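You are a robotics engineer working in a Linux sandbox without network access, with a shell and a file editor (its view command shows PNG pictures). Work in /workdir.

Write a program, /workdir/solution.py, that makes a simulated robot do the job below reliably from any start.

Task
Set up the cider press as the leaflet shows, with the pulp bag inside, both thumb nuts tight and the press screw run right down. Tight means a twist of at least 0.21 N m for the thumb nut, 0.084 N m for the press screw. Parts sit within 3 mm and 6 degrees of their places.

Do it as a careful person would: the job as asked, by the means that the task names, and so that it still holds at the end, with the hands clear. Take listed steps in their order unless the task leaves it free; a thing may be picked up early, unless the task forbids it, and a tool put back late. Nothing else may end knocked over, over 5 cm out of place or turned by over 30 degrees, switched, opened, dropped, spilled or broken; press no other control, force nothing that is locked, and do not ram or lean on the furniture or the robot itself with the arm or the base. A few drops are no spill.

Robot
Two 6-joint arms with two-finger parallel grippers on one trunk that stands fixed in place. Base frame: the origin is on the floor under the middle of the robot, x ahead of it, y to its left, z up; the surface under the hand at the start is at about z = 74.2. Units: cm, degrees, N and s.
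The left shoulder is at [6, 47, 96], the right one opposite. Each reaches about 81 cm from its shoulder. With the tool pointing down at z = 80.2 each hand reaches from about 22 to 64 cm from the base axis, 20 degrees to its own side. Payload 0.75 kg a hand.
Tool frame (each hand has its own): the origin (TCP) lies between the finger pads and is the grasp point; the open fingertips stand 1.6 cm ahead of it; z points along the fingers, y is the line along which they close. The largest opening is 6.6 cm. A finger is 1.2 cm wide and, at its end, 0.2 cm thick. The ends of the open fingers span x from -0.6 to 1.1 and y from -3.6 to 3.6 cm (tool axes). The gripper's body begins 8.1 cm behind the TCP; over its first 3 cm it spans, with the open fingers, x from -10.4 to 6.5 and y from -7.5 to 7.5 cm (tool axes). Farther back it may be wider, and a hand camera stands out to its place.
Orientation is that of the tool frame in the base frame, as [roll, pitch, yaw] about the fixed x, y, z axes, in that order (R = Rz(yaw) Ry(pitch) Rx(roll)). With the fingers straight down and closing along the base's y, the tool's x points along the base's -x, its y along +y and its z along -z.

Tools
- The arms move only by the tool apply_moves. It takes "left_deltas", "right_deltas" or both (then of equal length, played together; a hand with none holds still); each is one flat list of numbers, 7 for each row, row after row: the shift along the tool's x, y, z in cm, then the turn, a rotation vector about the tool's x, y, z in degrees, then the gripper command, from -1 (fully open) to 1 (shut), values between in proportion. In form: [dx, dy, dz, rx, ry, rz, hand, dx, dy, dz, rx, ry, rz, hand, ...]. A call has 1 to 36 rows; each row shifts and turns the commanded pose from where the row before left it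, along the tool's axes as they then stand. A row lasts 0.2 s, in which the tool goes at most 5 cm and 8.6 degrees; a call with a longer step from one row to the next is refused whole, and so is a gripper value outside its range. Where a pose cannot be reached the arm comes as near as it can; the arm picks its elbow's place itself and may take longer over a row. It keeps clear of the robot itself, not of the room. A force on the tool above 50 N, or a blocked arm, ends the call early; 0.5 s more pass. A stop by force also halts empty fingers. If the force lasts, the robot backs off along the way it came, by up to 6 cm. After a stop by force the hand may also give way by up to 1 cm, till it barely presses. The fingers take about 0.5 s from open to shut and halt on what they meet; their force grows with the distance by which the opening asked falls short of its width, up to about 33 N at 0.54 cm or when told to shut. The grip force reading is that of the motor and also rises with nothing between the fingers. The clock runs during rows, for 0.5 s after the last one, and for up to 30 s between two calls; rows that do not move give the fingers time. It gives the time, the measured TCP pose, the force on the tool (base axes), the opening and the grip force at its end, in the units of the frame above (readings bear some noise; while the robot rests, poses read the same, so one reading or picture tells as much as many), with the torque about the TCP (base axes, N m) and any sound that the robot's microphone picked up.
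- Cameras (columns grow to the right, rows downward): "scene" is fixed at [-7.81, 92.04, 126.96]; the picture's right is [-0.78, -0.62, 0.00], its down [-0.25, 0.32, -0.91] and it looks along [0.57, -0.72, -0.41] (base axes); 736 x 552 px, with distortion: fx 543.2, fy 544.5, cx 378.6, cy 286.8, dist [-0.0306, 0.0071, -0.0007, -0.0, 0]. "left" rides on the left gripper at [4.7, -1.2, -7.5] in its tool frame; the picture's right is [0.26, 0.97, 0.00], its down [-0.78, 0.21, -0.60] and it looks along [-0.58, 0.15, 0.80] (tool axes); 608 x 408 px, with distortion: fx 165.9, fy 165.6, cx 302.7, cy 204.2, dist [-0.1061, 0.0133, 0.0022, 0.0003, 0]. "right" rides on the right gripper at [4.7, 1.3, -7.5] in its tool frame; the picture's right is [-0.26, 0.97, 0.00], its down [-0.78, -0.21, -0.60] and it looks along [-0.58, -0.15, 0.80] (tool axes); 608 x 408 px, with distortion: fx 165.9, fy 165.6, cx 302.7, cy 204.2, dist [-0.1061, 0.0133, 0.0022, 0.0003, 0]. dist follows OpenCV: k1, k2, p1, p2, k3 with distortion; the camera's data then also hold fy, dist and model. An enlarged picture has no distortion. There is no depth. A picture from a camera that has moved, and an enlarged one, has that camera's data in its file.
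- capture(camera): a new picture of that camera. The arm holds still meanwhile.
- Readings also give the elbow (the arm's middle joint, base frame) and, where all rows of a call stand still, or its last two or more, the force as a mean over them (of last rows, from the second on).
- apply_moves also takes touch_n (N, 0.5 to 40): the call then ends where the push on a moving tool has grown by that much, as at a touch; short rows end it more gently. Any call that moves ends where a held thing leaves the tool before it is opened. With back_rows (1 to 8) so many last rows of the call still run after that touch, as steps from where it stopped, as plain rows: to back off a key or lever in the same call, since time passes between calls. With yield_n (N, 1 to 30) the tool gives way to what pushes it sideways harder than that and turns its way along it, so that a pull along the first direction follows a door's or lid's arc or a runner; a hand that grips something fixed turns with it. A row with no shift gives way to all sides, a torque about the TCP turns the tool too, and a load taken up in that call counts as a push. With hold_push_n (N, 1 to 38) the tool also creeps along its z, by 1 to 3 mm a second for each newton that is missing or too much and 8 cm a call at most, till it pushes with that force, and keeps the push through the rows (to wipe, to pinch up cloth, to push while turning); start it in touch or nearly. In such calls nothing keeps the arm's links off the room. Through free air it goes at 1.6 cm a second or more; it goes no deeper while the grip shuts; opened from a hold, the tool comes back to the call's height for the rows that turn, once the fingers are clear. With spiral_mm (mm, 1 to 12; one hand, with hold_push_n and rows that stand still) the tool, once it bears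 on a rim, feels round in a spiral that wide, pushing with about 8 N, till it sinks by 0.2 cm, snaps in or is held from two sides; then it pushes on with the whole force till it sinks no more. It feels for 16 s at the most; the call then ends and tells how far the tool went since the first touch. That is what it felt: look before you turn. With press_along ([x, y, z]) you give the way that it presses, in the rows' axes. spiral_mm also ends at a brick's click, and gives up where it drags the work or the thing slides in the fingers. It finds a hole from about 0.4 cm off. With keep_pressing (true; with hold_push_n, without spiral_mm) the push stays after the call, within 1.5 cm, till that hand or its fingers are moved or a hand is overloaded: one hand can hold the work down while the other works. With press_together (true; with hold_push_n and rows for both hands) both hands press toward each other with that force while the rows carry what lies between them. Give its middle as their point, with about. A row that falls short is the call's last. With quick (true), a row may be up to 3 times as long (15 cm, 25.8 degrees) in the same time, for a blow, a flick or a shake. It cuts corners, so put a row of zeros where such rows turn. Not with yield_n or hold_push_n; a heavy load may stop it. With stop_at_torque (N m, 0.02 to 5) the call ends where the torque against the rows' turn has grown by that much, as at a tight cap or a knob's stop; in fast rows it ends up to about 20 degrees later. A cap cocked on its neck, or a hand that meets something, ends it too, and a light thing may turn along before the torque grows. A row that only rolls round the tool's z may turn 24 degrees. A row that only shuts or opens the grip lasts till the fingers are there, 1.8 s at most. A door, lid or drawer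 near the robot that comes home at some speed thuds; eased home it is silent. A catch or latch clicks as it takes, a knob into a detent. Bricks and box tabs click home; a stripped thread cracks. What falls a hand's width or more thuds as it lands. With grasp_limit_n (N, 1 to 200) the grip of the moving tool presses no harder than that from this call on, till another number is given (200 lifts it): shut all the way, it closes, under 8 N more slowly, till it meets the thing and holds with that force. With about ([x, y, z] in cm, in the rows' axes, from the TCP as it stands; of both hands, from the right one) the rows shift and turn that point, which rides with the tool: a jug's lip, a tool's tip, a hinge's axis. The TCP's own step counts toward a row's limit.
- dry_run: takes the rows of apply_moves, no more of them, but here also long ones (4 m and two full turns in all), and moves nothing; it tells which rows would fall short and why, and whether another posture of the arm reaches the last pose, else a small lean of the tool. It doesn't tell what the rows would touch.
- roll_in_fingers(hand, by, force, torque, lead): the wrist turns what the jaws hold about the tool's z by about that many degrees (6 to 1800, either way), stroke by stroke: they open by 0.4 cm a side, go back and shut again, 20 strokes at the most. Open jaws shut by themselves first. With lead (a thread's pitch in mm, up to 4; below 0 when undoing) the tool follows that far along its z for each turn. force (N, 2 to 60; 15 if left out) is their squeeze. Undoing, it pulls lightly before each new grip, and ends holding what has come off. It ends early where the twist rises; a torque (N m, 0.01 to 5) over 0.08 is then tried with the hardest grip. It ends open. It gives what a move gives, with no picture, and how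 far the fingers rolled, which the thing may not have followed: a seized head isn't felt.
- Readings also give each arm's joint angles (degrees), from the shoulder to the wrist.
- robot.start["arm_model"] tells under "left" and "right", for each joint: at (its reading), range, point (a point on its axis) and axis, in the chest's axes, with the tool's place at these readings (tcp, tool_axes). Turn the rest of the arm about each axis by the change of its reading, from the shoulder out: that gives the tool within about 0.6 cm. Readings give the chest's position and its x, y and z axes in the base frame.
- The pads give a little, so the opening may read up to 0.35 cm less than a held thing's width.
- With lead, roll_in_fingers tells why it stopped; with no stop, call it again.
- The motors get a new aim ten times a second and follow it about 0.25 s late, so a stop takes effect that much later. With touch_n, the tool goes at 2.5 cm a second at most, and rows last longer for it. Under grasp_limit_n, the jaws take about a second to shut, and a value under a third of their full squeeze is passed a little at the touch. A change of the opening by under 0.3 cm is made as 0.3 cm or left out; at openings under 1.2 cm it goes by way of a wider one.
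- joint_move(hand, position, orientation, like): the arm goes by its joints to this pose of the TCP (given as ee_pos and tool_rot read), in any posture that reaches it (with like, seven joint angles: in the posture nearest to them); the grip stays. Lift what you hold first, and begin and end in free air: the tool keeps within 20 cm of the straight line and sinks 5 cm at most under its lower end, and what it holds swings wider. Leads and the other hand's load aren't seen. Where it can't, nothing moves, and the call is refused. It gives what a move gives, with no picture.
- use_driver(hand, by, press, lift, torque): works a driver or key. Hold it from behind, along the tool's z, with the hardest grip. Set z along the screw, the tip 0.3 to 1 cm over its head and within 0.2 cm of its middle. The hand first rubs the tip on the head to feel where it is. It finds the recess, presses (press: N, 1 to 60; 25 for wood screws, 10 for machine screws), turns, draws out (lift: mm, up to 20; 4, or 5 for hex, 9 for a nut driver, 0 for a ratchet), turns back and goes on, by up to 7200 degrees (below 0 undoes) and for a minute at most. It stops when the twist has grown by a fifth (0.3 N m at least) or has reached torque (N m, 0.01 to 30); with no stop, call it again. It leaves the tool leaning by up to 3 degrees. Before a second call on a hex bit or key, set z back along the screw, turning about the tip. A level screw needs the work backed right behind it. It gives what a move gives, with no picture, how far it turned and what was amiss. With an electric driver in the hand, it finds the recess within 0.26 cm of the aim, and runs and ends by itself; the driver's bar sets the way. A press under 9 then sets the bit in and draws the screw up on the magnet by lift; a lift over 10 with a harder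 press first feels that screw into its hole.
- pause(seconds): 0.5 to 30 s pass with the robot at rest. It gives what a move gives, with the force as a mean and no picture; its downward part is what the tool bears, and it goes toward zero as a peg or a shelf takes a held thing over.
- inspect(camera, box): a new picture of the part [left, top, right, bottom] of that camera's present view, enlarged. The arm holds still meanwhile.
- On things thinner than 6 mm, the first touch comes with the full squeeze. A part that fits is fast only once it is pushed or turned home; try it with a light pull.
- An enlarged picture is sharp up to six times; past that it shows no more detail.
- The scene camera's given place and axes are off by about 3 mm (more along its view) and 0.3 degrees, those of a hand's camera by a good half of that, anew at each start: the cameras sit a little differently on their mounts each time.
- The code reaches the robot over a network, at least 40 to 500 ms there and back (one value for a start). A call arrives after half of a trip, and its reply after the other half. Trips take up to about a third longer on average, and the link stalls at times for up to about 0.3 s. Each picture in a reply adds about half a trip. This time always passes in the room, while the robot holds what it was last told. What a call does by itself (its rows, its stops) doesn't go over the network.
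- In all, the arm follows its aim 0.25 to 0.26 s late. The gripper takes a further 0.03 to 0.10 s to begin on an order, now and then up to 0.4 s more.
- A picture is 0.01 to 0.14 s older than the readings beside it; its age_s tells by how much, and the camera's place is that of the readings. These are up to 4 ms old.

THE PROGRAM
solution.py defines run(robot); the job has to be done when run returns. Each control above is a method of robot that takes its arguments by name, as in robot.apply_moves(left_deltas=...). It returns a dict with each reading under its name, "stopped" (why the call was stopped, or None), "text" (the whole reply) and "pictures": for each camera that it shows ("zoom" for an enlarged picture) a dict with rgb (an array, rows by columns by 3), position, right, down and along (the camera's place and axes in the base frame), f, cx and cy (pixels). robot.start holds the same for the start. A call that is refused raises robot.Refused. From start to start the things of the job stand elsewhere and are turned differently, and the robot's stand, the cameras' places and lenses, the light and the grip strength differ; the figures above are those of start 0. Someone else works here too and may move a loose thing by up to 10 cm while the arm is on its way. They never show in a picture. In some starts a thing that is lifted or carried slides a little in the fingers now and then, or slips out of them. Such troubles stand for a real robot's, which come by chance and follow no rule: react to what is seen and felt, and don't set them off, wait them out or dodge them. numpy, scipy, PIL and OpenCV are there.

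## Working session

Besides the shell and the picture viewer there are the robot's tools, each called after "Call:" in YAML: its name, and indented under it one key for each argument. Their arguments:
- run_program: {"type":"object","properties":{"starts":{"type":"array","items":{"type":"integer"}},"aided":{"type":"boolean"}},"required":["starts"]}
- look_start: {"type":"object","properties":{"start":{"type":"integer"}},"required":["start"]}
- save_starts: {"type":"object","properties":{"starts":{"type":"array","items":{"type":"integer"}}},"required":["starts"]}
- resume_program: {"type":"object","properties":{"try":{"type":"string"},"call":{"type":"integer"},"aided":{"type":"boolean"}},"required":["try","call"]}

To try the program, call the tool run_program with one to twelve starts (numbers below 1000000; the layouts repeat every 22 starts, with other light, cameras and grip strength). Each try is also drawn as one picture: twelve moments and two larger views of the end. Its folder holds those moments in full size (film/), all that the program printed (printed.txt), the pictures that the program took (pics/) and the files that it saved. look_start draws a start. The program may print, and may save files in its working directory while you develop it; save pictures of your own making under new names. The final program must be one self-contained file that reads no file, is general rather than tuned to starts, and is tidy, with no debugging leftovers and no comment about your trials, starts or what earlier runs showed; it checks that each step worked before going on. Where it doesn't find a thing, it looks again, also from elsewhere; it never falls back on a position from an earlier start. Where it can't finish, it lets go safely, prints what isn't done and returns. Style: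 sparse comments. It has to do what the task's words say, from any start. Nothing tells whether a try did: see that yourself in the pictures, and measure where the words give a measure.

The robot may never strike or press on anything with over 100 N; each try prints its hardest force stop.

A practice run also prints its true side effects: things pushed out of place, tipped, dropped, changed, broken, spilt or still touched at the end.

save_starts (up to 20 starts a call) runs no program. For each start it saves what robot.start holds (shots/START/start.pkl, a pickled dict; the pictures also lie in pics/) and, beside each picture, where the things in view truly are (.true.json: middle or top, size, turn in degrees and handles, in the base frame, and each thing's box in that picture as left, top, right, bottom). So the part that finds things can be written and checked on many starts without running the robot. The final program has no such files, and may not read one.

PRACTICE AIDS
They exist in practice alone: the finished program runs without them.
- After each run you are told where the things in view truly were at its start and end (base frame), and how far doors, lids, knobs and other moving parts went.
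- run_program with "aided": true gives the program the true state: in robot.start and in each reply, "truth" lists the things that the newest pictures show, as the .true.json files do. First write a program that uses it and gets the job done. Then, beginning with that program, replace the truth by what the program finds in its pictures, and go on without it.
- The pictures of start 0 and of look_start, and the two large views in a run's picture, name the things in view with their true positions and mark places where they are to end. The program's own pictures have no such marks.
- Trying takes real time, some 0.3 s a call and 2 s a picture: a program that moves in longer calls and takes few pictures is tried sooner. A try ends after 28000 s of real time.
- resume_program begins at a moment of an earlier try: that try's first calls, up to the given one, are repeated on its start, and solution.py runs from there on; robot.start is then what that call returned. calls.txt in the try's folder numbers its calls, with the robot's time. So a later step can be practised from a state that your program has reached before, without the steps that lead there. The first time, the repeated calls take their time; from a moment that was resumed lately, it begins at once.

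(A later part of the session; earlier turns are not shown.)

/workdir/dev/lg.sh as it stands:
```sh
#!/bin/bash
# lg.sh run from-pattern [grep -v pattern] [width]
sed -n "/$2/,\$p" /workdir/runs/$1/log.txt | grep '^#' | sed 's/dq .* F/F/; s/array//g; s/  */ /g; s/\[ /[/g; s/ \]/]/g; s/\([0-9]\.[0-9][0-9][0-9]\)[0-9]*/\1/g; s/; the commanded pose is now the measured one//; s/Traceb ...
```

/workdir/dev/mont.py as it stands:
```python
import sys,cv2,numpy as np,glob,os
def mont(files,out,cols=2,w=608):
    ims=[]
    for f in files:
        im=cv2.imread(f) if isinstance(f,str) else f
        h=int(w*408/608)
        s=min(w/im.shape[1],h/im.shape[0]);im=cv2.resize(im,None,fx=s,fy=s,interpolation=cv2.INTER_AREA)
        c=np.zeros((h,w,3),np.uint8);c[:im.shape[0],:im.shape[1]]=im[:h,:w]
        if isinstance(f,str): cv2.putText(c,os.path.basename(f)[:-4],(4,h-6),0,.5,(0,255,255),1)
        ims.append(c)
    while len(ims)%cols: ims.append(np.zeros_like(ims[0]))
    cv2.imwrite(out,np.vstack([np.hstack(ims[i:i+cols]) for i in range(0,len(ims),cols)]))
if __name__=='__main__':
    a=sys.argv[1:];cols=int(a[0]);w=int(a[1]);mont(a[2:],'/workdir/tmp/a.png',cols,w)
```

View /workdir/runs/029_start60/film.png

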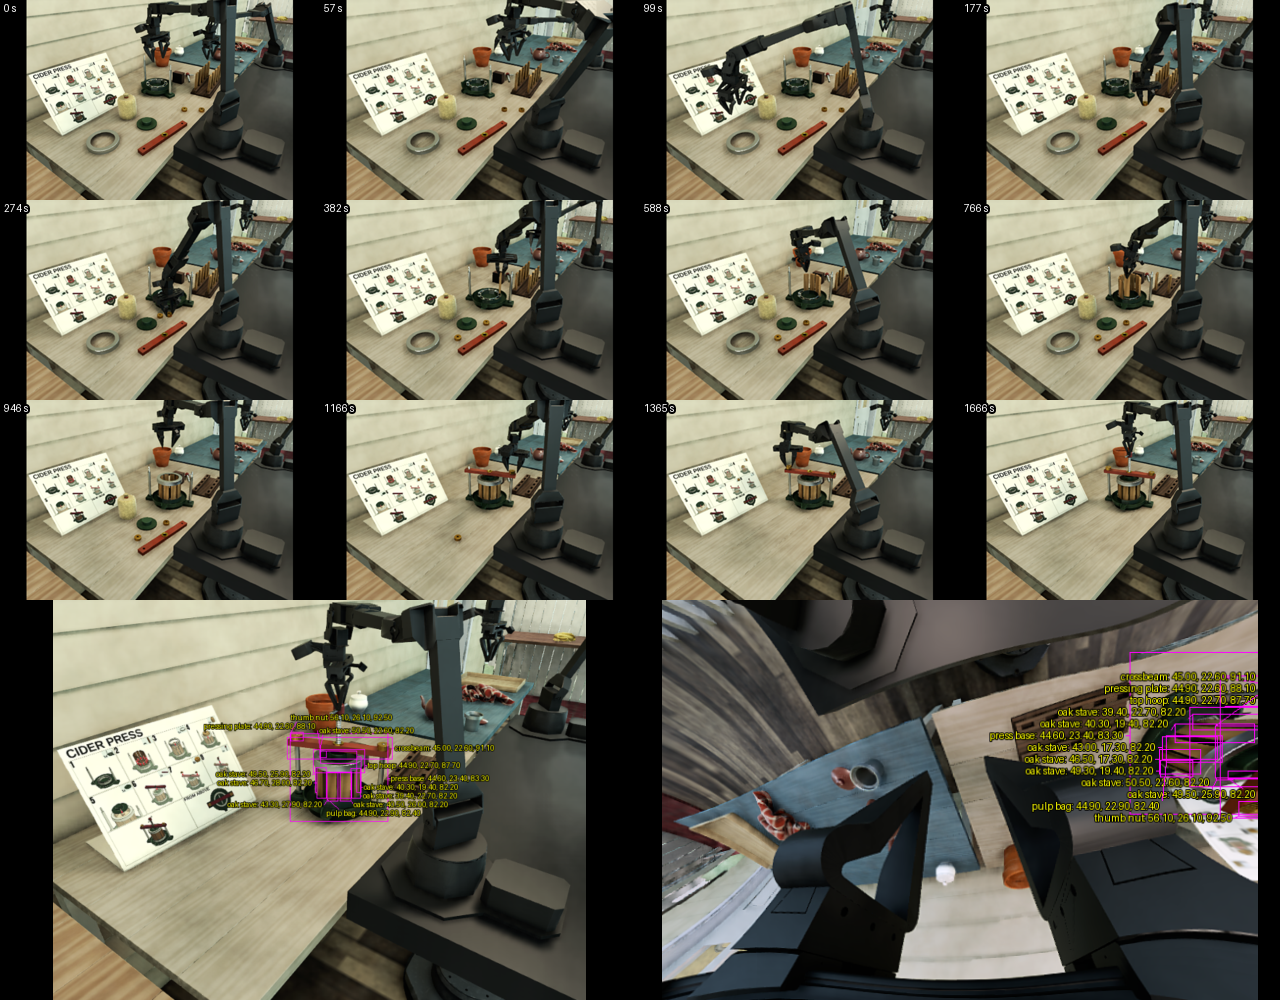

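```bash
cd /workdir; ls runs/029_start60/ob | tail -22 | tr '\n' ' '; python3 dev/mont.py 3 520 $(ls runs/029_start60/ob/0946* runs/029_start60/ob/0954* runs/029_start60/ob/0952* runs/029_start60/ob/946* runs/029_start60/ob/954* runs/029_start60/ob/952* 2>/dev/null); sed -n '1,/^class Part/p' src/e_belief.py
```

```text
0946_360.jpg 0946_360.pkl 0952_361.jpg 0952_361.pkl 0954_362.jpg 0954_362.pkl 0960_363.jpg 0960_363.pkl 0962_364.jpg 0962_364.pkl 0968_365.jpg 0968_365.pkl 0970_366.jpg 0970_366.pkl 0976_367.jpg 0976_367.pkl 0978_368.jpg 0978_368.pkl 0984_369.jpg 0984_369.pkl 0986_370.jpg 0986_370.pkl 

# ---------------------------------------------------------------- what is known

def twists(R, p):
    """Twists about the origin for shifts along the columns of R and turns about them through p."""
    return np.block([[R, np.cross(p, R.T).T * RAD], [np.zeros((3, 3)), R]])


class Belief:
    """A Kalman filter over the arms' errors, the table's height, the kit's scale and the parts' poses."""

    def __init__(self, table):
        self.x, self.P = np.array([table, 1.0]), np.diag([0.8, 0.04]) ** 2
        self.parts, self.arms = [], []

    table = property(lambda self: self.x[0])
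    scale = property(lambda self: self.x[1])
    known = property(lambda self: [part for part in self.parts if part.known and getattr(part.parent, "known", True)])

    def grow(self, sigma):
        slot = slice(len(self.x), len(self.x) + len(sigma))
        self.x, self.P = np.pad(self.x, (0, len(sigma))), np.pad(self.P, (0, len(sigma)))
        self.fade(slot, 0, sigma)
        return slot

    def fade(self, slot, keep, sigma):
        self.x[slot] *= keep
        self.P[slot] *= keep
        self.P[:, slot] *= keep
        self.P[slot, slot] += np.diag(np.square(sigma)) * (1 - keep ** 2)

    def placed(self, arm):
        others = [other for other in self.arms if other is not arm]
        return ([(part.solids, part.pose(), self.scale) for part in self.known]
                + [(arm.jaws() + BODY[:1], arm.pose(), 1)] + [(other.jaws() + BODY, other.pose(), 1) for other in others])

    def trace(self, arm, view, parts):
        view.T = arm.camera()
        placed = self.placed(arm)
        traces = {part: Trace(view, placed, self.known.index(part)) for part in parts}
        return {part: trace for part, trace in traces.items() if len(trace) >= 8}

    def slopes(self, arm, part, trace):
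        """The trace's pixels, their slopes in a shift, a turn and the scale, and those seven's in the state."""
        T = part.pose()
        P = at(T, trace.p * self.scale)
        uv, J = trace.view.slopes(P)
        middle = P.mean(0)
        spin = np.cross((P - middle)[:, None], J) * RAD
        growth = J @ (P - T[:3, 3])[:, :, None] / self.scale
        G = twists(np.eye(3), -middle) @ (part.twist() - arm.camera_twist())
        return uv, np.concatenate([J, spin, growth], 2), np.r_[G, np.eye(1, len(self.x), 1)]

    def solve(self, prior, terms):
        G = np.concatenate([G for G, _, _ in terms])
        H = block_diag(*[H for _, H, _ in terms])
        b = np.concatenate([b for _, _, b in terms])
        gain = self.P @ G.T @ np.linalg.inv(np.eye(len(G)) + H @ G @ self.P @ G.T)
        self.x = prior + gain @ (b + H @ G @ (self.x - prior))
        return self.P - gain @ H @ G @ self.P

    def align(self, arm, traces, prior):
        """Shifts each part bodily onto its edges; gives the pixels that its points may still be off."""
        terms, left = [], 1.0
        for part, trace in traces.items():
            _, J, G = self.slopes(arm, part, trace)
            C, mean = G @ self.P @ G.T, J.mean(0)
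            rest = np.sqrt(np.einsum("nij,jk,nik->", J - mean, C, J - mean) / len(J) / 2)
            found = trace.best_shift(mean @ C @ mean.T, int(np.clip(0.7 * rest, 1, 6)))
            terms.append((G, mean.T @ mean, mean.T @ found))
            left = max(left, rest)
        self.solve(prior, terms)
        return min(left, 8)

    def term(self, arm, part, trace, sigma):
        uv, J, G = self.slopes(arm, part, trace)
        miss, merit = trace.misses(uv, sigma)
        A = np.einsum("ni,nij->nj", trace.normal, J)
        _, line, count = np.unique(trace.line, return_inverse=True, return_counts=True)
        noise = 0.3 ** 2 + (0.012 * trace.view.f[0] / trace.far) ** 2
        weight = merit / noise / (1 + count[line] / 4)
        H, b = A.T @ (A * weight[:, None]), A.T @ (miss * weight)
        sight = unit(at(part.pose(), trace.p.mean(0)) - trace.view.T[:3, 3])
        floor = block_diag(0.02 ** 2 * np.eye(3) + 0.12 ** 2 * np.outer(sight, sight), 0.25 ** 2 * np.eye(3), 0.002 ** 2)
        limit = np.linalg.inv(np.eye(7) + H @ floor)
        return G, limit @ H, limit @ b

    def observe(self, arm, view, parts, needed=0.4):
        """Fits the parts to the picture; gives for each the share of its edges that were found."""
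        prior, shares = self.x.copy(), dict.fromkeys(parts, 0.0)
        traces = self.trace(arm, view, parts)
        if not traces:
            return shares
        fine = 0.7 + 0.025 * view.f[0] / min(trace.far.mean() for trace in traces.values())
        rough = max(self.align(arm, traces, prior), 1.5 * fine)
        for sigmas in ([rough] * 2 + [np.sqrt(rough * fine)] * 3, [1.3 * fine] * 2 + [fine] * 2):
            traces = self.trace(arm, view, parts)
            for trace in traces.values():
                trace.search(int(2.5 * sigmas[0]) + 2)
            for sigma in sigmas if traces else ():
                view.T = arm.camera()
                P = self.solve(prior, [self.term(arm, part, trace, sigma) for part, trace in traces.items()])
        view.T = arm.camera()
        for part, trace in traces.items():
            shares[part] = trace.share(view.project(at(part.pose(), trace.p * self.scale)), fine)
        found = [part for part in traces if shares[part] >= needed]
        if found and len(found) == len(traces):
            self.P = (P + P.T) / 2
            return shares
        self.x = prior
        return {**shares, **self.observe(arm, view, found, needed)}

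    def closeness(self, arm, view, part):
        """How exactly the part's outline lies on edges."""
        for trace in self.trace(arm, view, [part]).values():
            trace.search(6)
            return trace.misses(trace.uv, 1.2)[1].mean()
        return 0.0

    def best_fit(self, arm, view, parts, slot, guesses, enough=0.85):
        """Fits the parts from several changes to the slot, or to its last angle, and keeps the best fit of the first."""
        x, P = self.x, self.P
        best = (0, dict.fromkeys(parts, 0.0), x, P)
        for guess in guesses:
            self.x, self.P = x.copy(), P.copy()
            self.x[slot][-np.size(guess):] += guess
            shares = self.observe(arm, view, parts)
            rating = shares[parts[0]] + 3 * self.closeness(arm, view, parts[0]) if shares[parts[0]] >= 0.4 else 0
            if rating > best[0] or not np.any(guess):
                best = (rating, shares, self.x, self.P)
            if best[1][parts[0]] > enough:
                break
        _, shares, self.x, self.P = best
        return shares


class Part:Traceback (most recent call last):
  File "/workdir/dev/mont.py", line 14, in <module>
    a=sys.argv[1:];cols=int(a[0]);w=int(a[1]);mont(a[2:],'/workdir/tmp/a.png',cols,w)
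                                              ~~~~^^^^^^^^^^^^^^^^^^^^^^^^^^^^^^^^^^^
  File "/workdir/dev/mont.py", line 7, in mont
    s=min(w/im.shape[1],h/im.shape[0]);im=cv2.resize(im,None,fx=s,fy=s,interpolation=cv2.INTER_AREA)
            ^^^^^^^^
AttributeError: 'NoneType' object has no attribute 'shape'
```

View /workdir/tmp/a.png

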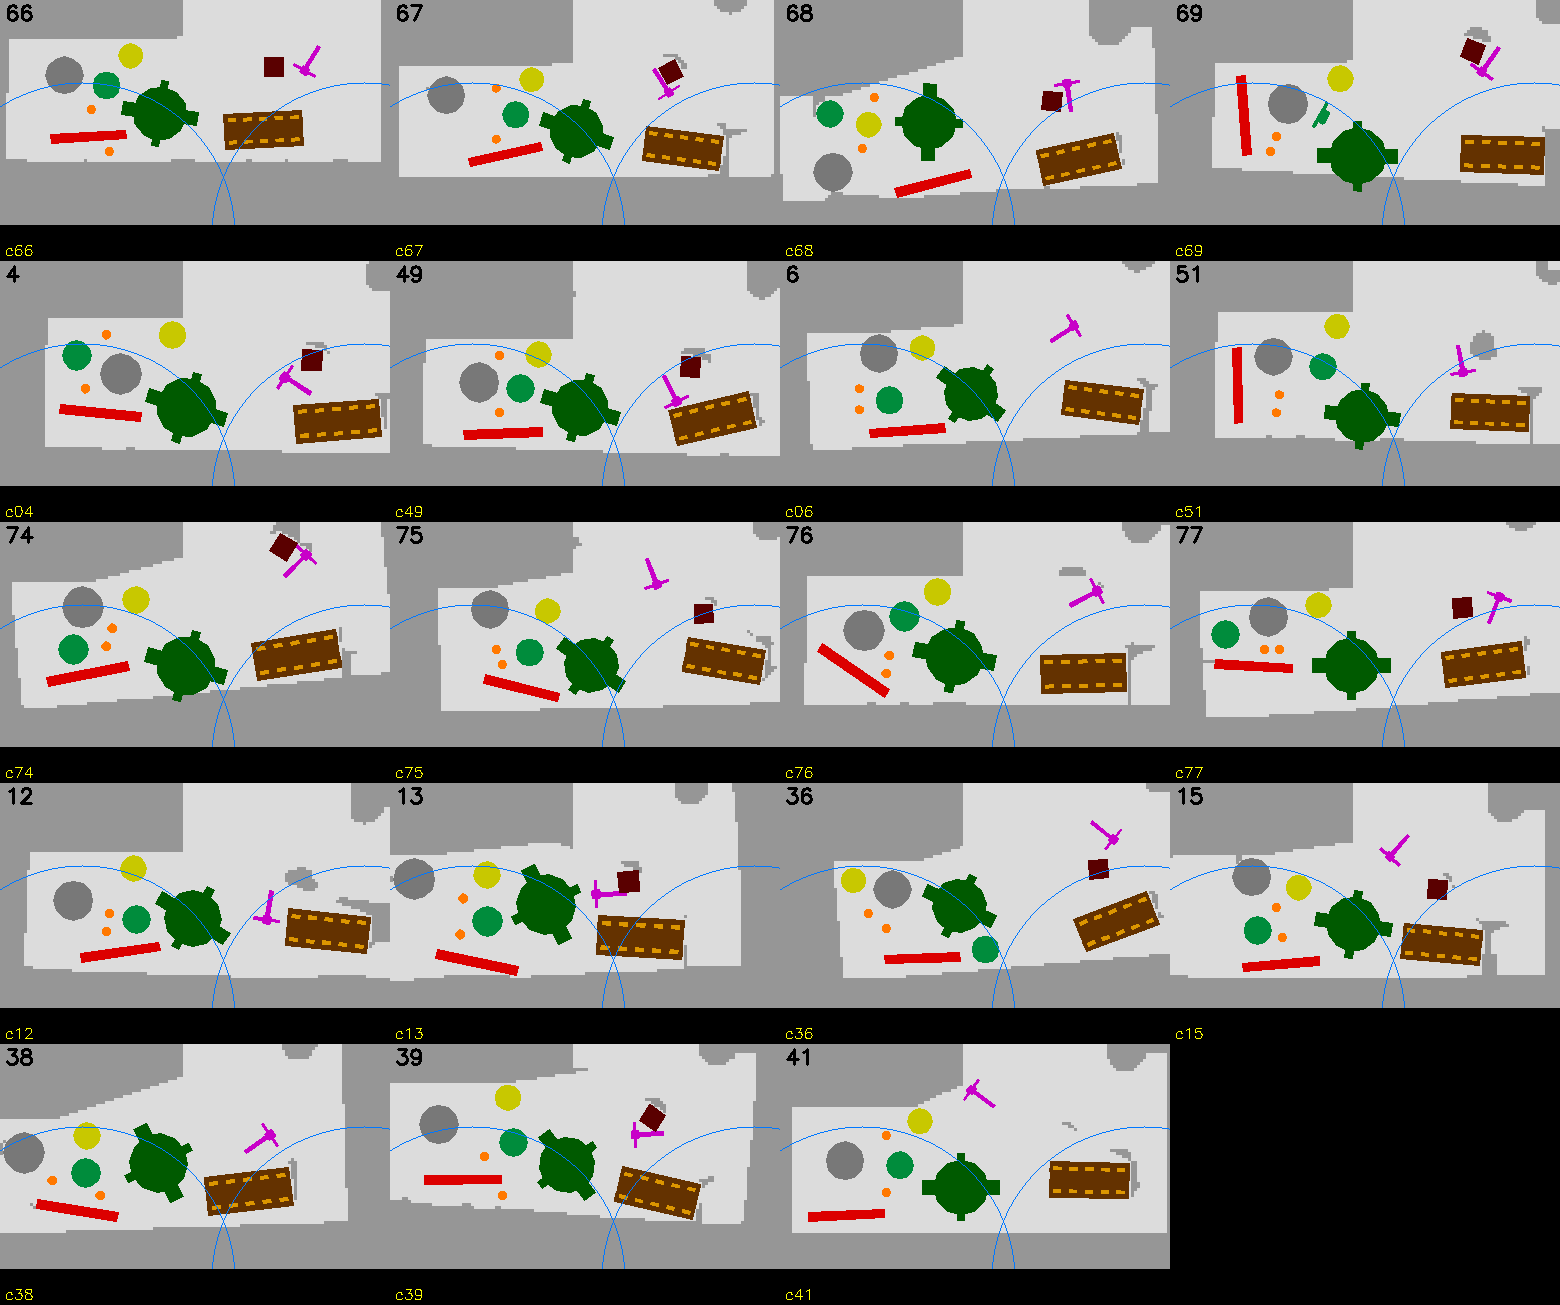

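```bash
cd /workdir; python3 dev/mont.py 2 560 runs/029_start60/ob/0946*.jpg runs/029_start60/ob/0952*.jpg; dev/lg.sh 029_start91 'STAGE s8' 'trial\|score\|guesses\|mv ' 190 | head -70; grep -n "slipped" runs/029_start91/log.txt | cut -c1-200
```

```text
#651 t1125 STAGE s8 True cpu 162
#651 t1125 improvised left [] 0
#651 t1125 improvised right [-5.9, -6.0, -6.0, -6.1, -6.1] 820
#651 t1125 fetch stave right -16.022 True
#652 t1142 pick right stave [-0.91 0. 0.3] tilt 59.796 cant 27.725 cost 3.416 -2.515
#654 t1148 ob 343 r f616 stave 0.36 [0. 0. 0. 0. 0. 0.] TE[-1.51 -0.21 0.34] tilt 90/92
#654 t1148 MISHAP Trouble('the stave is not where it was') fit_stave:2288>mount:2277>fetch:2035>shift_part:2013>pick:1733>sight:1711 
#659 t1162 ob 344 l f308 base 0.84 [0.14 -0.04 0.04 -0.05 -0.04 -0.47] TE[-0.54 -0.44 -0.29] tilt 0/0
#666 t1178 search stave 2.759 [33.79 -43.93 76.51] [-0.08 1. -0.01]
#666 t1178 found stave TE[-1.01 -0.31 0.21] tilt 90/90
#666 t1178 improvised left [] 0
#666 t1178 improvised right [-12.1, -12.6, -12.7, -12.7, -12.8] 806
#666 t1178 fetch stave right -20.720 False
#666 t1178 MISHAP Trouble('no hand can get at the stave') fit_stave:2288>mount:2277>fetch:2041 
#669 t1204 ob 345 l f311 base 0.83 [-0.04 0.08 0.03 -0.01 0.02 -0.05] TE[-0.57 -0.36 -0.27] tilt 0/0
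#669 t1204 improvised left [] 0
#669 t1204 improvised right [-10.7, -10.7, -10.8, -10.8, -10.8] 835
#669 t1204 fetch stave right -20.733 True
#670 t1221 pick right stave [0.13 0. 0.3] tilt 59.122 cant 28.002 cost 3.484 -7.214
#672 t1226 ob 346 r f742 stave 0.98 [-0.13 -0.08 -0.16 0.76 3. -0.46] TE[-1.03 -0.44 0.13] tilt 90/90
#673 t1228 close_in [-0.23 0.48 -0.3] [0.14 -0.17 0.15]
#674 t1229 close_in [0.04 -0.09 0.07] [0.22 -0.31 0.22]
#675 t1229 ob 347 r f785 stave 0.99 [-0.07 0.08 -0.03 0.24 0.48 -0.19] TE[-1.06 -0.38 0.12] tilt 90/90
#676 t1231 close_in [-0.88 1.27 -0.67] [0.99 1.01 1.05]
#677 t1232 close_in [-0.77 1.11 -0.61] [0.91 2.05 1.28]
#678 t1234 close_in [-0.77 1.1 -0.6] [0.82 2. 1.37]
#678 t1234 MISHAP Trouble('the right hand met something') fit_stave:2288>mount:2277>fetch:2035>shift_part:2013>pick:1738>close_in:1684 
#681 t1242 ob 348 l f306 base 0.83 [0.01 -0.02 0.02 -0.03 0.01 0.09] TE[-0.54 -0.38 -0.26] tilt 0/0
#681 t1242 improvised left [] 0
#681 t1242 improvised right [-16.8, -17.0, -17.0, -17.1, -17.1] 783
#681 t1242 fetch stave right -20.940 False
#681 t1242 MISHAP Trouble('no hand can get at the stave') fit_stave:2288>mount:2277>fetch:2041 
#684 t1260 ob 349 l f309 base 0.85 [-0.04 -0.03 0.02 -0.01 0.01 0.02] TE[-0.57 -0.4 -0.25] tilt 0/0
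#684 t1260 improvised left [] 0
#684 t1260 improvised right [-14.8, -15.2, -15.5, -15.5, -15.7] 815
#684 t1260 fetch stave right -20.969 False
#684 t1260 MISHAP Trouble('no hand can get at the stave') fit_stave:2288>mount:2277>fetch:2041 
#687 t1281 ob 350 l f309 base 0.84 [0.05 0.01 0.01 -0.01 0.01 0.01] TE[-0.52 -0.38 -0.25] tilt 0/0
#687 t1281 improvised left [] 0
#687 t1281 improvised right [-16.3, -17.9, -18.1, -18.2, -18.4] 798
#687 t1281 fetch stave right -20.980 False
#687 t1281 MISHAP Trouble('no hand can get at the stave') fit_stave:2288>mount:2277>fetch:2041 
#690 t1301 ob 351 l f309 base 0.83 [-0.04 0. 0.01 -0. 0.01 -0.] TE[-0.55 -0.38 -0.24] tilt 0/0
#690 t1301 improvised left [] 0
#690 t1301 improvised right [-14.3, -14.3, -14.4, -14.6, -14.6] 803
#690 t1301 fetch stave right -20.995 False
#690 t1301 MISHAP Trouble('no hand can get at the stave') fit_stave:2288>mount:2277>fetch:2041 
#693 t1321 ob 352 l f308 base 0.83 [0. -0.02 0.02 -0.02 -0. -0.04] TE[-0.55 -0.38 -0.23] tilt 0/0
#693 t1321 improvised left [] 0
#693 t1321 improvised right [-14.2, -15.2, -15.2, -15.2, -15.3] 810
#693 t1321 fetch stave right -21.011 False
#693 t1321 MISHAP Trouble('no hand can get at the stave') fit_stave:2288>mount:2277>fetch:2041 
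#693 t1321 STAGE s9 False cpu 279
298:#169 t286 MISHAP Dropped('the plate slipped from the left hand') make_room:2190>tow:2136>shift_part:2013>pick:1751>glide:934>_follow:2541>follow:886>call:841 
769:#411 t672 MISHAP Dropped('the stave slipped from the right hand') fit_stave:2288>mount:2277>fetch:2023>hand_over:1932>travel:1328>_follow:2541>follow:886>call:841 
```

View /workdir/tmp/a.png

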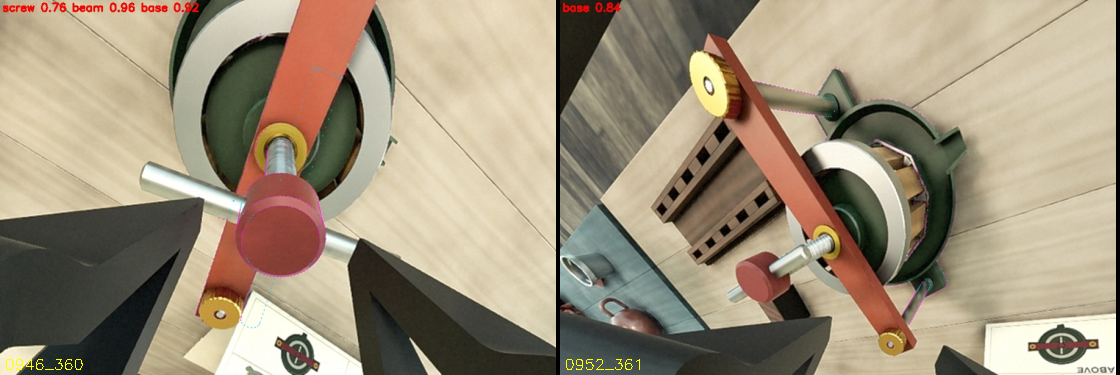

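```bash
cd /workdir; dev/lg.sh 029_start91 '^#411 ' 'trial\|score\|guesses\|mv l' 170 | head -75; ls runs/029_start91/ob/*.jpg | awk -F/ '{print $4}' | awk '$1>"0420" && $1<"0470"' | tr '\n' ' '
```

```text
#411 t672 ! apply_moves heard: thud | stopped in row 14 (right hand): the held thing left the tool
#411 t672 MISHAP Dropped('the stave slipped from the right hand') fit_stave:2288>mount:2277>fetch:2023>hand_over:1932>travel:1328>_follow:2541>follow:886>call:841 
#414 t680 mv r 13 [52.65 -33.96 110.4] err [-0.02 -0.1 -0.41] F [0. -1. -0.] 
#416 t684 mv r 16 [25.83 -35.21 108.63] err [-0.17 -0.21 -0.17] F [-1. 1. -2.] 
#416 t684 mv r 29 [25.83 -35.21 108.63] err [-0.17 -0.21 -0.17] F [-1. 1. -2.] 
#418 t688 ob 216 l f308 base 0.86 [-0.05 0.01 0.03 -0.02 -0.03 -0.09] TE[-0.59 -0.38 -0.3] tilt 0/0
#420 t694 mv r 7 [37.74 -29.65 101.46] err [-0.05 0.18 -0.22] F [-2. -1. -0.] 
#422 t698 mv r 14 [42.13 -38.11 99.43] err [0.09 0.01 0.05] F [0. -0. 1.] 
#424 t703 mv r 22 [30.62 -22.17 100.01] err [0.07 0.03 -0.05] F [1. 4. 0.] 
#425 t703 search stave 2.232 [33.06 -44.46 76.69] [0.01 1. -0.01]
#425 t703 found stave TE[-0.94 -0.08 0.39] tilt 90/91
#426 t714 mv r 13 [34.39 -45.57 101.69] err [-0.11 0.05 0.1] F [3. -0. 1.] 
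#428 t718 mv r 15 [34.85 -54.85 99.06] err [0.05 0.08 -0.2] F [1. -1. 1.] 
#430 t724 mv r 23 [31.14 -35.74 99.99] err [0. -0.1 0.05] F [1. 2. 1.] 
#431 t724 search stave 2.882 [32.91 -44.55 76.85] [0.05 1. 0.05]
#431 t724 found stave TE[-1.08 -0.16 0.53] tilt 90/87
#431 t724 improvised left [] 0
#431 t724 improvised right [-5.0, -5.6, -5.7, -5.7, -5.8] 858
#431 t724 fetch stave right -6.796 True
#431 t724 pick right stave [0. 0.45 0.66] tilt 0.347 cant 2.762 cost 0.033 -4.937
#432 t752 mv r 23 [32.08 -49.27 83.52] err [-0.16 0.06 -0.15] F [0. 0. 2.] 
#433 t752 ob 217 r f458 stave 0.74 [-0.19 -0.43 -0.15 0.37 1.15 0.11] TE[-1.2 -0.62 0.45] tilt 90/92
#434 t754 mv r 5 [32.27 -49.64 81.37] err [0. 0.15 -0.01] F [0. 0. 1.] 
#434 t754 close_in [0.04 -0.15 -0.58] [-0.12 0.23 -0.16]
#435 t755 mv r 3 [32.24 -49.85 80.76] err [-0.06 -0.05 -0.03] F [1. 0. 2.] 
#435 t755 close_in [0.06 0.05 0.03] [-0.21 -0.08 -0.1]
#436 t755 ob 218 r f436 stave 0.75 [-0.04 -0.07 -0.14 0.34 0.65 -0.35] TE[-1.16 -0.72 0.37] tilt 90/92
#437 t757 mv r 4 [32.38 -49.91 79.13] err [-0.02 -0. 0.05] F [-2. -1. 1.] 
#437 t757 close_in [0.05 -0. -0.64] [-0.03 0.08 0.25]
#438 t758 mv r 3 [32.4 -49.99 78.47] err [-0.03 -0.08 -0.02] F [-2. -0. 2.] 
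#438 t758 close_in [0.04 0.08 0.02] [0.09 -0.34 0.32]
#439 t759 grip stave 0.0 2.553
#439 t759 MISHAP Trouble('the right hand missed the stave') fit_stave:2288>mount:2277>fetch:2035>shift_part:2013>pick:1741>attach:1697>shut_on:1692 
#441 t763 mv r 14 [25.81 -35.2 108.69] err [-0.17 -0.2 -0.06] F [-0. -0. -2.] 
#443 t767 ob 219 l f306 base 0.85 [0.03 -0.05 0.03 -0.04 -0.03 0.02] TE[-0.56 -0.44 -0.27] tilt 0/0
#443 t767 improvised left [] 0
#443 t767 improvised right [-6.8, -6.9, -7.0, -7.0, -7.0] 843
#443 t767 fetch stave right -9.097 True
#444 t785 pick right stave [0. 0.45 2.64] tilt 10.665 cant 0.050 cost 1.145e-05 -8.023
#445 t789 mv r 17 [32.48 -47.84 83.37] err [0.03 0.22 -0.02] F [1. -0. 2.] 
#446 t789 ob 220 r f280 stave 0.73 [0.28 0.57 -0.02 0.04 0.07 0.58] TE[-0.93 -0.15 0.36] tilt 90/92
#447 t790 mv r 4 [32.76 -47.62 81.21] err [-0. -0.12 0.03] F [1. 0. 0.] 
#447 t790 close_in [0.02 0.12 -0.63] [-0.27 -0.05 0.38]
#448 t791 mv r 3 [32.82 -47.51 80.56] err [0.04 -0.01 -0.02] F [-1. -0. 1.] 
#448 t791 close_in [-0.04 0.01 0.02] [0.07 -0.16 0.02]
#449 t791 ob 221 r f232 stave 0.68 [0.02 -0.02 -0.01 0.01 0.02 0.02] TE[-0.92 -0.16 0.36] tilt 90/92
#450 t793 mv r 4 [32.86 -47.51 79.05] err [0.03 0.01 0.07] F [1. -0. 1.] 
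#450 t793 close_in [-0.01 -0.02 -0.67] [-0.1 0.19 -0.1]
#451 t794 mv r 3 [32.92 -47.59 78.55] err [0.07 -0.06 0.17] F [-4. 1. 10.] 
#451 t794 close_in [-0.08 0.07 -0.17] [0.07 0.2 0.38]
#452 t795 grip stave 0.0 2.553
#452 t795 MISHAP Trouble('the right hand missed the stave') fit_stave:2288>mount:2277>fetch:2035>shift_part:2013>pick:1741>attach:1697>shut_on:1692 
#454 t801 mv r 22 [25.85 -35.15 108.64] err [-0.14 -0.15 -0.16] F [-1. 0. -1.] 
#456 t805 ob 222 l f308 base 0.87 [0.02 0.04 0.02 -0.02 -0.01 -0.06] TE[-0.55 -0.38 -0.26] tilt 0/0
#456 t805 fetch stave right -0.358 False
#457 t808 pick right stave [0. 0. 5.05] tilt 61.851 cant 0.0 cost -3.52 -0.358
#458 t812 mv r 15 [54.27 -44.14 111.53] err [0.17 0.28 -0.56] F [0. 1. 1.] 
#460 t818 mv r 21 [36.56 -41.17 90.12] err [-0.2 0.05 -0.29] F [-0. -0. 0.] 
#460 t818 mv r 36 [36.56 -41.17 90.12] err [-0.2 0.05 -0.29] F [-0. -0. 0.] 
#461 t818 ob 223 r f281 stave 0.73 [-0.12 0.05 -0.03 0.64 0.46 -2.62] TE[-1.08 -0.45 -0.16] tilt 0/1 rack 0.96 [-0.14 0.24 0.03 0.07 0.15 -1.23]
#462 t820 mv r 5 [36.79 -41.2 83.35] err [0.08 0.04 -0.01] F [1. -1. 1.] 
#463 t820 ob 224 r f280 stave 0.92 [0.09 0.3 0.01 -0.14 0.06 1.13] TE[-1. -0.12 -0.13] tilt 0/1 rack 0.96 [0.1 0.25 -0. -0.15 -0.1 0.67]
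#464 t822 mv r 5 [36.83 -38.98 82.37] err [-0.01 -0. 0.03] F [1. -0. 1.] 
#464 t822 close_in [0.02 0.53 -0.31] [0.07 -0.04 0.19]
#465 t823 mv r 3 [36.85 -38.53 82.07] err [0. -0.08 0.01] F [1. 0. 2.] 
#465 t823 close_in [-0. 0.08 -0.01] [0.16 0.02 0.06]
#466 t823 ob 225 r f235 stave 0.94 [-0. 0.09 0.04 -0.04 0.01 0.15] TE[-1.02 -0.02 -0.09] tilt 0/1 rack 0.82 [0. 0.07 0.03 -0.12 -0.03 0.05]
#467 t825 mv r 4 [36.83 -37. 81.37] err [-0.04 -0.06 0.01] F [1. -0. 1.] 
#467 t825 close_in [0.04 0.59 -0.29] [-0.01 0.03 0.27]
#468 t826 mv r 3 [36.92 -36.42 81.05] err [0.04 -0.01 -0.02] F [-1. -1. 2.] 
#468 t826 close_in [-0.04 0.01 0.02] [-0.22 0.3 -0.31]
#469 t827 grip stave 0.89 0.980
#470 t829 mv r 6 [36.86 -36.36 84.51] err [-0.08 0.08 -0.02] F [2. -1. -3.] 
#471 t835 mv r 23 [34.78 2.83 97.86] err [-0.24 -0.15 -0.58] F [-2. -2. -0.] 
#473 t837 ob 226 l f577 stave 0.95 [-0. -0.07 0.01 0.36 0.02 0.6] TE[-0.58 -0.3 -0.02] tilt 1/1
0433_217.jpg 0436_218.jpg 0443_219.jpg 0446_220.jpg 0449_221.jpg 0456_222.jpg 0461_223.jpg 0463_224.jpg 0466_225.jpg 
```

```bash
cd /workdir; R=runs/029_start91/ob; python3 dev/mont.py 3 520 $R/0433_217.jpg $R/0436_218.jpg $R/0449_221.jpg $R/0654_343.jpg $R/0672_346.jpg $R/0675_347.jpg; cat src/g_find.py
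```

```text
# ---------------------------------------------------------------- finding things

# Mean and spread of log brightness, log red/green and log green/blue, against the table's colour.
COLOURS = {NOTHING: ([-0.1, 0, 0], [0.3, 0.025, 0.05]), DARK: ([-1.4, -0.38, 0.13], [0.6, 0.13, 0.1]),
           RED: ([-0.75, 0.65, 0.05], [0.4, 0.2, 0.2]), WOOD: ([-0.7, 0.19, 0.3], [0.4, 0.08, 0.13]),
           CLOTH: ([-0.3, 0.05, 0.2], [0.25, 0.05, 0.1]), RACK: ([-1.4, 0.21, 0.14], [0.5, 0.08, 0.13]),
           BRASS: ([-0.5, 0.19, 0.85], [0.45, 0.12, 0.35]), STEEL: ([-0.25, -0.06, -0.09], [0.45, 0.05, 0.07]),
           UNKNOWN: ([-1, 0, 0], [1.2, 0.3, 0.3])}
BENCH = np.array([[18.0, -60.0], [82.0, 68.0]])
CHART = np.mgrid[0:100, -70:80, 0:1][..., 0].transpose(1, 2, 0)


def cells(P):
    """Where points lie on a chart of the table, 1 cm a cell."""
    return tuple(np.moveaxis(np.clip(np.round(P[..., :2]).astype(int) + [0, 70], 0, [99, 149]), -1, 0))


class Sight:
    """A view with what fills it: the open table, known things or the hands."""

    def __init__(self, arm, view):
        self.view, self.table, self.q, self.placed = view, arm.belief.table, arm.q, []
        grid = np.mgrid[2:view.size[1]:5, 2:view.size[0]:5][::-1].transpose(1, 2, 0)
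        uv = grid.reshape(-1, 2)
        self.rays, self.open = view.rays(uv), np.ones(grid.shape[:2], np.float32)
        self.cover(arm.belief.placed(arm))
        ground = view.on_level(uv, self.table)[:, :2]
        bare = (self.open.ravel() > 0) & np.all((ground > BENCH[0] + 8) & (ground < BENCH[1] - 8), 1)
        self.soft = cv2.blur(view.rgb, (3, 3))
        rgb = self.soft[uv[:, 1], uv[:, 0]][bare if bare.sum() > 50 else slice(None)] + 4.0
        rgb = rgb[rgb.sum(1) >= 0.7 * np.percentile(rgb.sum(1), 80)]
        burnt, self.white = rgb.max(1) > 254, np.median(rgb, 0)
        if 20 < (~burnt).sum() < burnt.sum():
            self.white = unit(np.median(rgb[~burnt], 0)) * norm(self.white) * (0.85 + 0.3 * burnt.mean())

    def cover(self, placed):
        self.placed += placed
        self.open *= first_hit(placed, self.view.T[:3, 3], self.rays)[2].reshape(self.open.shape) < 0

    def open_at(self, P, uv):
        ahead = (P - self.view.T[:3, 3]) @ self.view.T[:3, 2] > 8
        return ahead & (self.view.sample(self.open, (uv - 2) / 5) > 0.99)

    def table_votes(self, P):
        """1 where these points look like the bare table, -1 where they don't, 0 where they aren't seen."""
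        uv = self.view.project(P)
        light = self.view.sample(self.soft, uv).sum(-1) > 0.55 * self.white.sum()
        return self.open_at(P, uv) * np.where(light, 1, -1)

    def evidence(self, uv):
        """For each material, how likely it is that these pixels show it."""
        r, g, b = np.moveaxis(np.log((self.view.sample(self.soft, uv) + 4.0) / self.white), -1, 0)
        colour = np.stack([(r + g + b) / 3, r - g, g - b], -1).astype(np.float32)
        odds = {material: (1 + (((colour - np.float32(mean)) / np.float32(spread)) ** 2).sum(-1) / 6) ** -4.5 / np.prod(spread)
                for material, (mean, spread) in COLOURS.items()}
        total = sum(odds.values())
        return {material: np.float32(o / total) for material, o in odds.items()}

    def odds(self, materials):
        """Half-size maps of how far the known things are and, from -1 to 1, of each material against theirs."""
        uv = np.mgrid[0:self.view.size[1]:2, 0:self.view.size[0]:2][::-1].transpose(1, 2, 0)
        far, known, _ = (a.reshape(uv.shape[:2]) for a in first_hit(self.placed, self.view.T[:3, 3], self.view.rays(uv)))
        evidence = self.evidence(uv)
        rival = evidence[UNKNOWN] + sum(e * (known == m) for m, e in evidence.items())
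        return np.float32(np.dstack([np.minimum(far, 200)] + [(evidence[m] - rival) / (evidence[m] + rival) for m in materials]))

    def likeness(self, arm, parts):
        """How well the colours agree with the parts standing where they are believed to."""
        uv = self.view.project(np.concatenate([part.body() for part in parts]))
        uv = uv[self.view.inside(uv)]
        if len(uv) < 10:
            return 0.0
        _, material, owner = first_hit(arm.belief.placed(arm), self.view.T[:3, 3], self.view.rays(uv))
        evidence, own = self.evidence(uv), np.isin(owner, [arm.belief.known.index(part) for part in parts])
        hits = [evidence[m][own & (material == m)] for m in set(material[own]) & set(COLOURS) - {UNKNOWN}]
        return float(np.concatenate(hits).mean()) if hits else 0.0

    def candidates(self, part, zone, count=3):
        """The best poses for the part, by its outline and colours in the picture redrawn from above."""
        scale = part.belief.scale
        z, density = self.table + part.level * scale, 3.0
        rest = part.rests()[0]
        size = np.linalg.norm(part.body(rest)[:, :2], axis=1).max() + 1.5
        xs, ys = (np.arange(zone[0][k] - size, zone[1][k] + size, 1 / density) for k in (0, 1))
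        P = np.stack([*np.meshgrid(xs, ys), np.full((len(ys), len(xs)), z)], -1)
        uv = self.view.project(P)
        clear = np.float32(self.open_at(P, uv))
        chart = View(dict(rgb=self.view.sample(self.view.rgb, uv), f=400 * density, cx=len(xs) // 2, cy=len(ys) // 2,
                          right=[1, 0, 0], down=[0, 1, 0], along=UP, position=[0, 0, -400]))
        evidence = {m: e * clear for m, e in self.evidence(uv).items()}
        clear = cv2.erode(clear, np.ones((3, 3)))
        edges, faces = self.template(part, rest, size)
        reach = int(size * density) + 1
        best, best_yaw = np.zeros((2, len(ys) - 2 * reach, len(xs) - 2 * reach), np.float32)
        for yaw in np.arange(0, (part.period or 1) if rest[2, 2] > 0.9 else 360, min(90 / size, 10)):
            R = rz(yaw)[:2, :2]
            marks = [(p, chart.edge_map(round((way + yaw) / 22.5), sign, 1, clear), 1 / len(edges)) for p, way, sign in edges]
            score = np.zeros_like(best)
            for p, image, weight in marks + [(p, evidence[material], weight) for p, material, weight in faces]:
                u, v = np.round(R @ p * density).astype(int) + reach
                score += np.float32(weight) * image[v:v + best.shape[0], u:u + best.shape[1]]
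            best_yaw[score > best], best = yaw, np.maximum(score, best)
        found = []
        for _ in range(count):
            _, score, _, (u, v) = cv2.minMaxLoc(best)
            found.append((score, frame(rz(best_yaw[v, u]), [xs[u + reach], ys[v + reach], 0]) @ rest))
            cv2.circle(best, (u, v), int(0.6 * size * density), 0, -1)
        return found

    @staticmethod
    def template(part, rest, size):
        """Edges (place, direction, sign) and faces (place, material, weight) of the part seen from above."""
        scale = part.belief.scale
        placed, eye = [(part.solids, rest, scale)], np.array([0, 0, 400.0])
        above = View(dict(rgb=np.zeros((300, 300, 3), np.uint8), f=3200, cx=150, cy=150,
                          right=[1, 0, 0], down=[0, -1, 0], along=-UP, position=eye))
        trace = Trace(above, placed, 0, 3)
        P = at(rest, trace.p * scale)
        level = np.flatnonzero(np.abs(P[:, 2] - part.level * scale) < 1.5)
        edges = [(P[i, :2], -heading(trace.normal[i]), int(trace.sign[i])) for i in level[::len(level) // 60 + 1]]
        P = np.random.default_rng(0).uniform(-size, size, (3000, 3)) * [1, 1, 0]
        P = P[np.linalg.norm(P, axis=1) < size]
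        far, material, owner = first_hit(placed, eye, (P - eye) / 400)
        on = np.flatnonzero(np.isin(material, list(COLOURS)) & (np.abs(400 - far - part.level * scale) < 3.5))[:60]
        away = np.linalg.norm(P[:, None] - P[owner >= 0][:400], axis=2).min(1)
        around = np.flatnonzero((owner < 0) & (away > 0.8) & (away < 2.2))[:30]
        main = np.bincount(material[on]).argmax()
        return edges, ([(P[i, :2], material[i], 1 / len(on)) for i in on]
                       + [(P[i, :2], main, -0.7 / len(around)) for i in around])


class Silhouettes:
    """Rates poses of a part by how much of its colours it covers, in several sights of a zone of the table."""

    def __init__(self, part, sights, top, zone, height, step):
        materials = list(dict.fromkeys(solid.material for solid in part.solids))
        points, self.normals, kinds = skin(part.solids, 130)
        self.part, self.middle, self.random = part, part.body(np.eye(4)).mean(0), np.random.default_rng(0)
        self.points, kinds = points * part.belief.scale - self.middle, np.equal.outer(kinds, materials)
        self.weights = 4 * kinds / (kinds.sum(0) + 1) ** 0.5 / (kinds.sum(0) ** 0.5).sum()
        self.maps = [(sight, sight.odds(materials)) for sight in sights]
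        P = np.stack(np.meshgrid(*(np.arange(*ends, step) for ends in (*zone.T, (0.3, height))), indexing="ij"), -1)
        haze = sum(self.odds(sight, maps, P)[..., 0] for sight, maps in self.maps)
        haze[cv2.dilate(top, np.ones((5, 5)))[cells(P)] == 0] = -np.inf
        self.seeds = P.reshape(-1, 3)[np.argsort(haze, None)[-1500:]]

    @staticmethod
    def odds(sight, maps, P):
        P = P + sight.table * UP
        seen = View.sample(maps, sight.view.project(P) / 2)
        return np.where(seen[..., :1] > np.linalg.norm(P - sight.view.T[:3, 3], axis=-1, keepdims=True), seen[..., 1:], -0.1)

    def scores(self, R, p):
        P, N, covered = self.points @ R.transpose(0, 2, 1) + p[:, None], self.normals @ R.transpose(0, 2, 1), 0
        for sight, maps in self.maps:
            back = sight.view.T[:3, 3] - sight.table * UP - P
            facing = np.maximum((N * back).sum(-1), 0) / np.linalg.norm(back, axis=-1)
            covered += (facing * (self.odds(sight, maps, P) * self.weights).sum(-1)).sum(1) / len(self.maps)
        low = P[..., 2].min(1)
        return covered + 0.5 * np.minimum(low + 0.3, 0) - 0.005 * low

    def score(self, T):
        return self.scores(T[None, :3, :3], at(T, [self.middle]))[0]

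    def likely_poses(self, rest, leaning):
        """The two unlike poses that rate best: resting thus on the table, or leaning from that on anything."""
        part, random, free = self.part, self.random, np.array([1, 1, leaning, leaning, leaning, 1])
        R = (Rotation.from_rotvec(random.normal(0, 0.5 * leaning, (4000, 3)))
             * Rotation.from_rotvec(random.uniform(0, 2 * np.pi, (4000, 1)) * UP)).as_matrix() @ rest[:3, :3]
        p = random.choice(self.seeds, 4000) - np.einsum("nij,nj->ni", R, random.choice(self.points[self.weights[:, 0] > 0], 4000))
        if not leaning:
            p[:, 2] = at(rest, self.middle)[2]
        best = self.scores(R, p)
        for size, kept in zip(*np.geomspace((1.2, 300), (0.12, 30), 50 + 80 * leaning).T):
            order = np.argsort(-best)[:int(kept)]
            R, p, best = R[order], p[order], best[order]
            d = random.normal(0, size, (len(p), 6)) * free * (random.random((len(p), 6)) < 0.6)
            turned, shifted = Rotation.from_rotvec(0.3 * d[:, 3:]).as_matrix() @ R, p + d[:, :3]
            new = self.scores(turned, shifted)
            R[new > best], p[new > best], best = turned[new > best], shifted[new > best], np.maximum(new, best)
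        found = []
        for k in np.argsort(-best):
            T = frame(R[k], p[k] - R[k] @ self.middle)
            if len(found) < 2 and all(max(part.distance([P], E) for P in part.body(T)[::3]) > 0.4 for _, E in found):
                found.append((best[k], T))
        return found

    def guesses(self):
        """Poses over the table for a part that may have fallen; the likeliest first."""
        found = sorted((c for how in product(self.part.rests(), (0, 1)) for c in self.likely_poses(*how)), key=lambda c: -c[0])
        log("guesses", [round(float(s), 2) for s, _ in found])
        return [T for score, T in found if score > max(0.6 * found[0][0], 0)]
```

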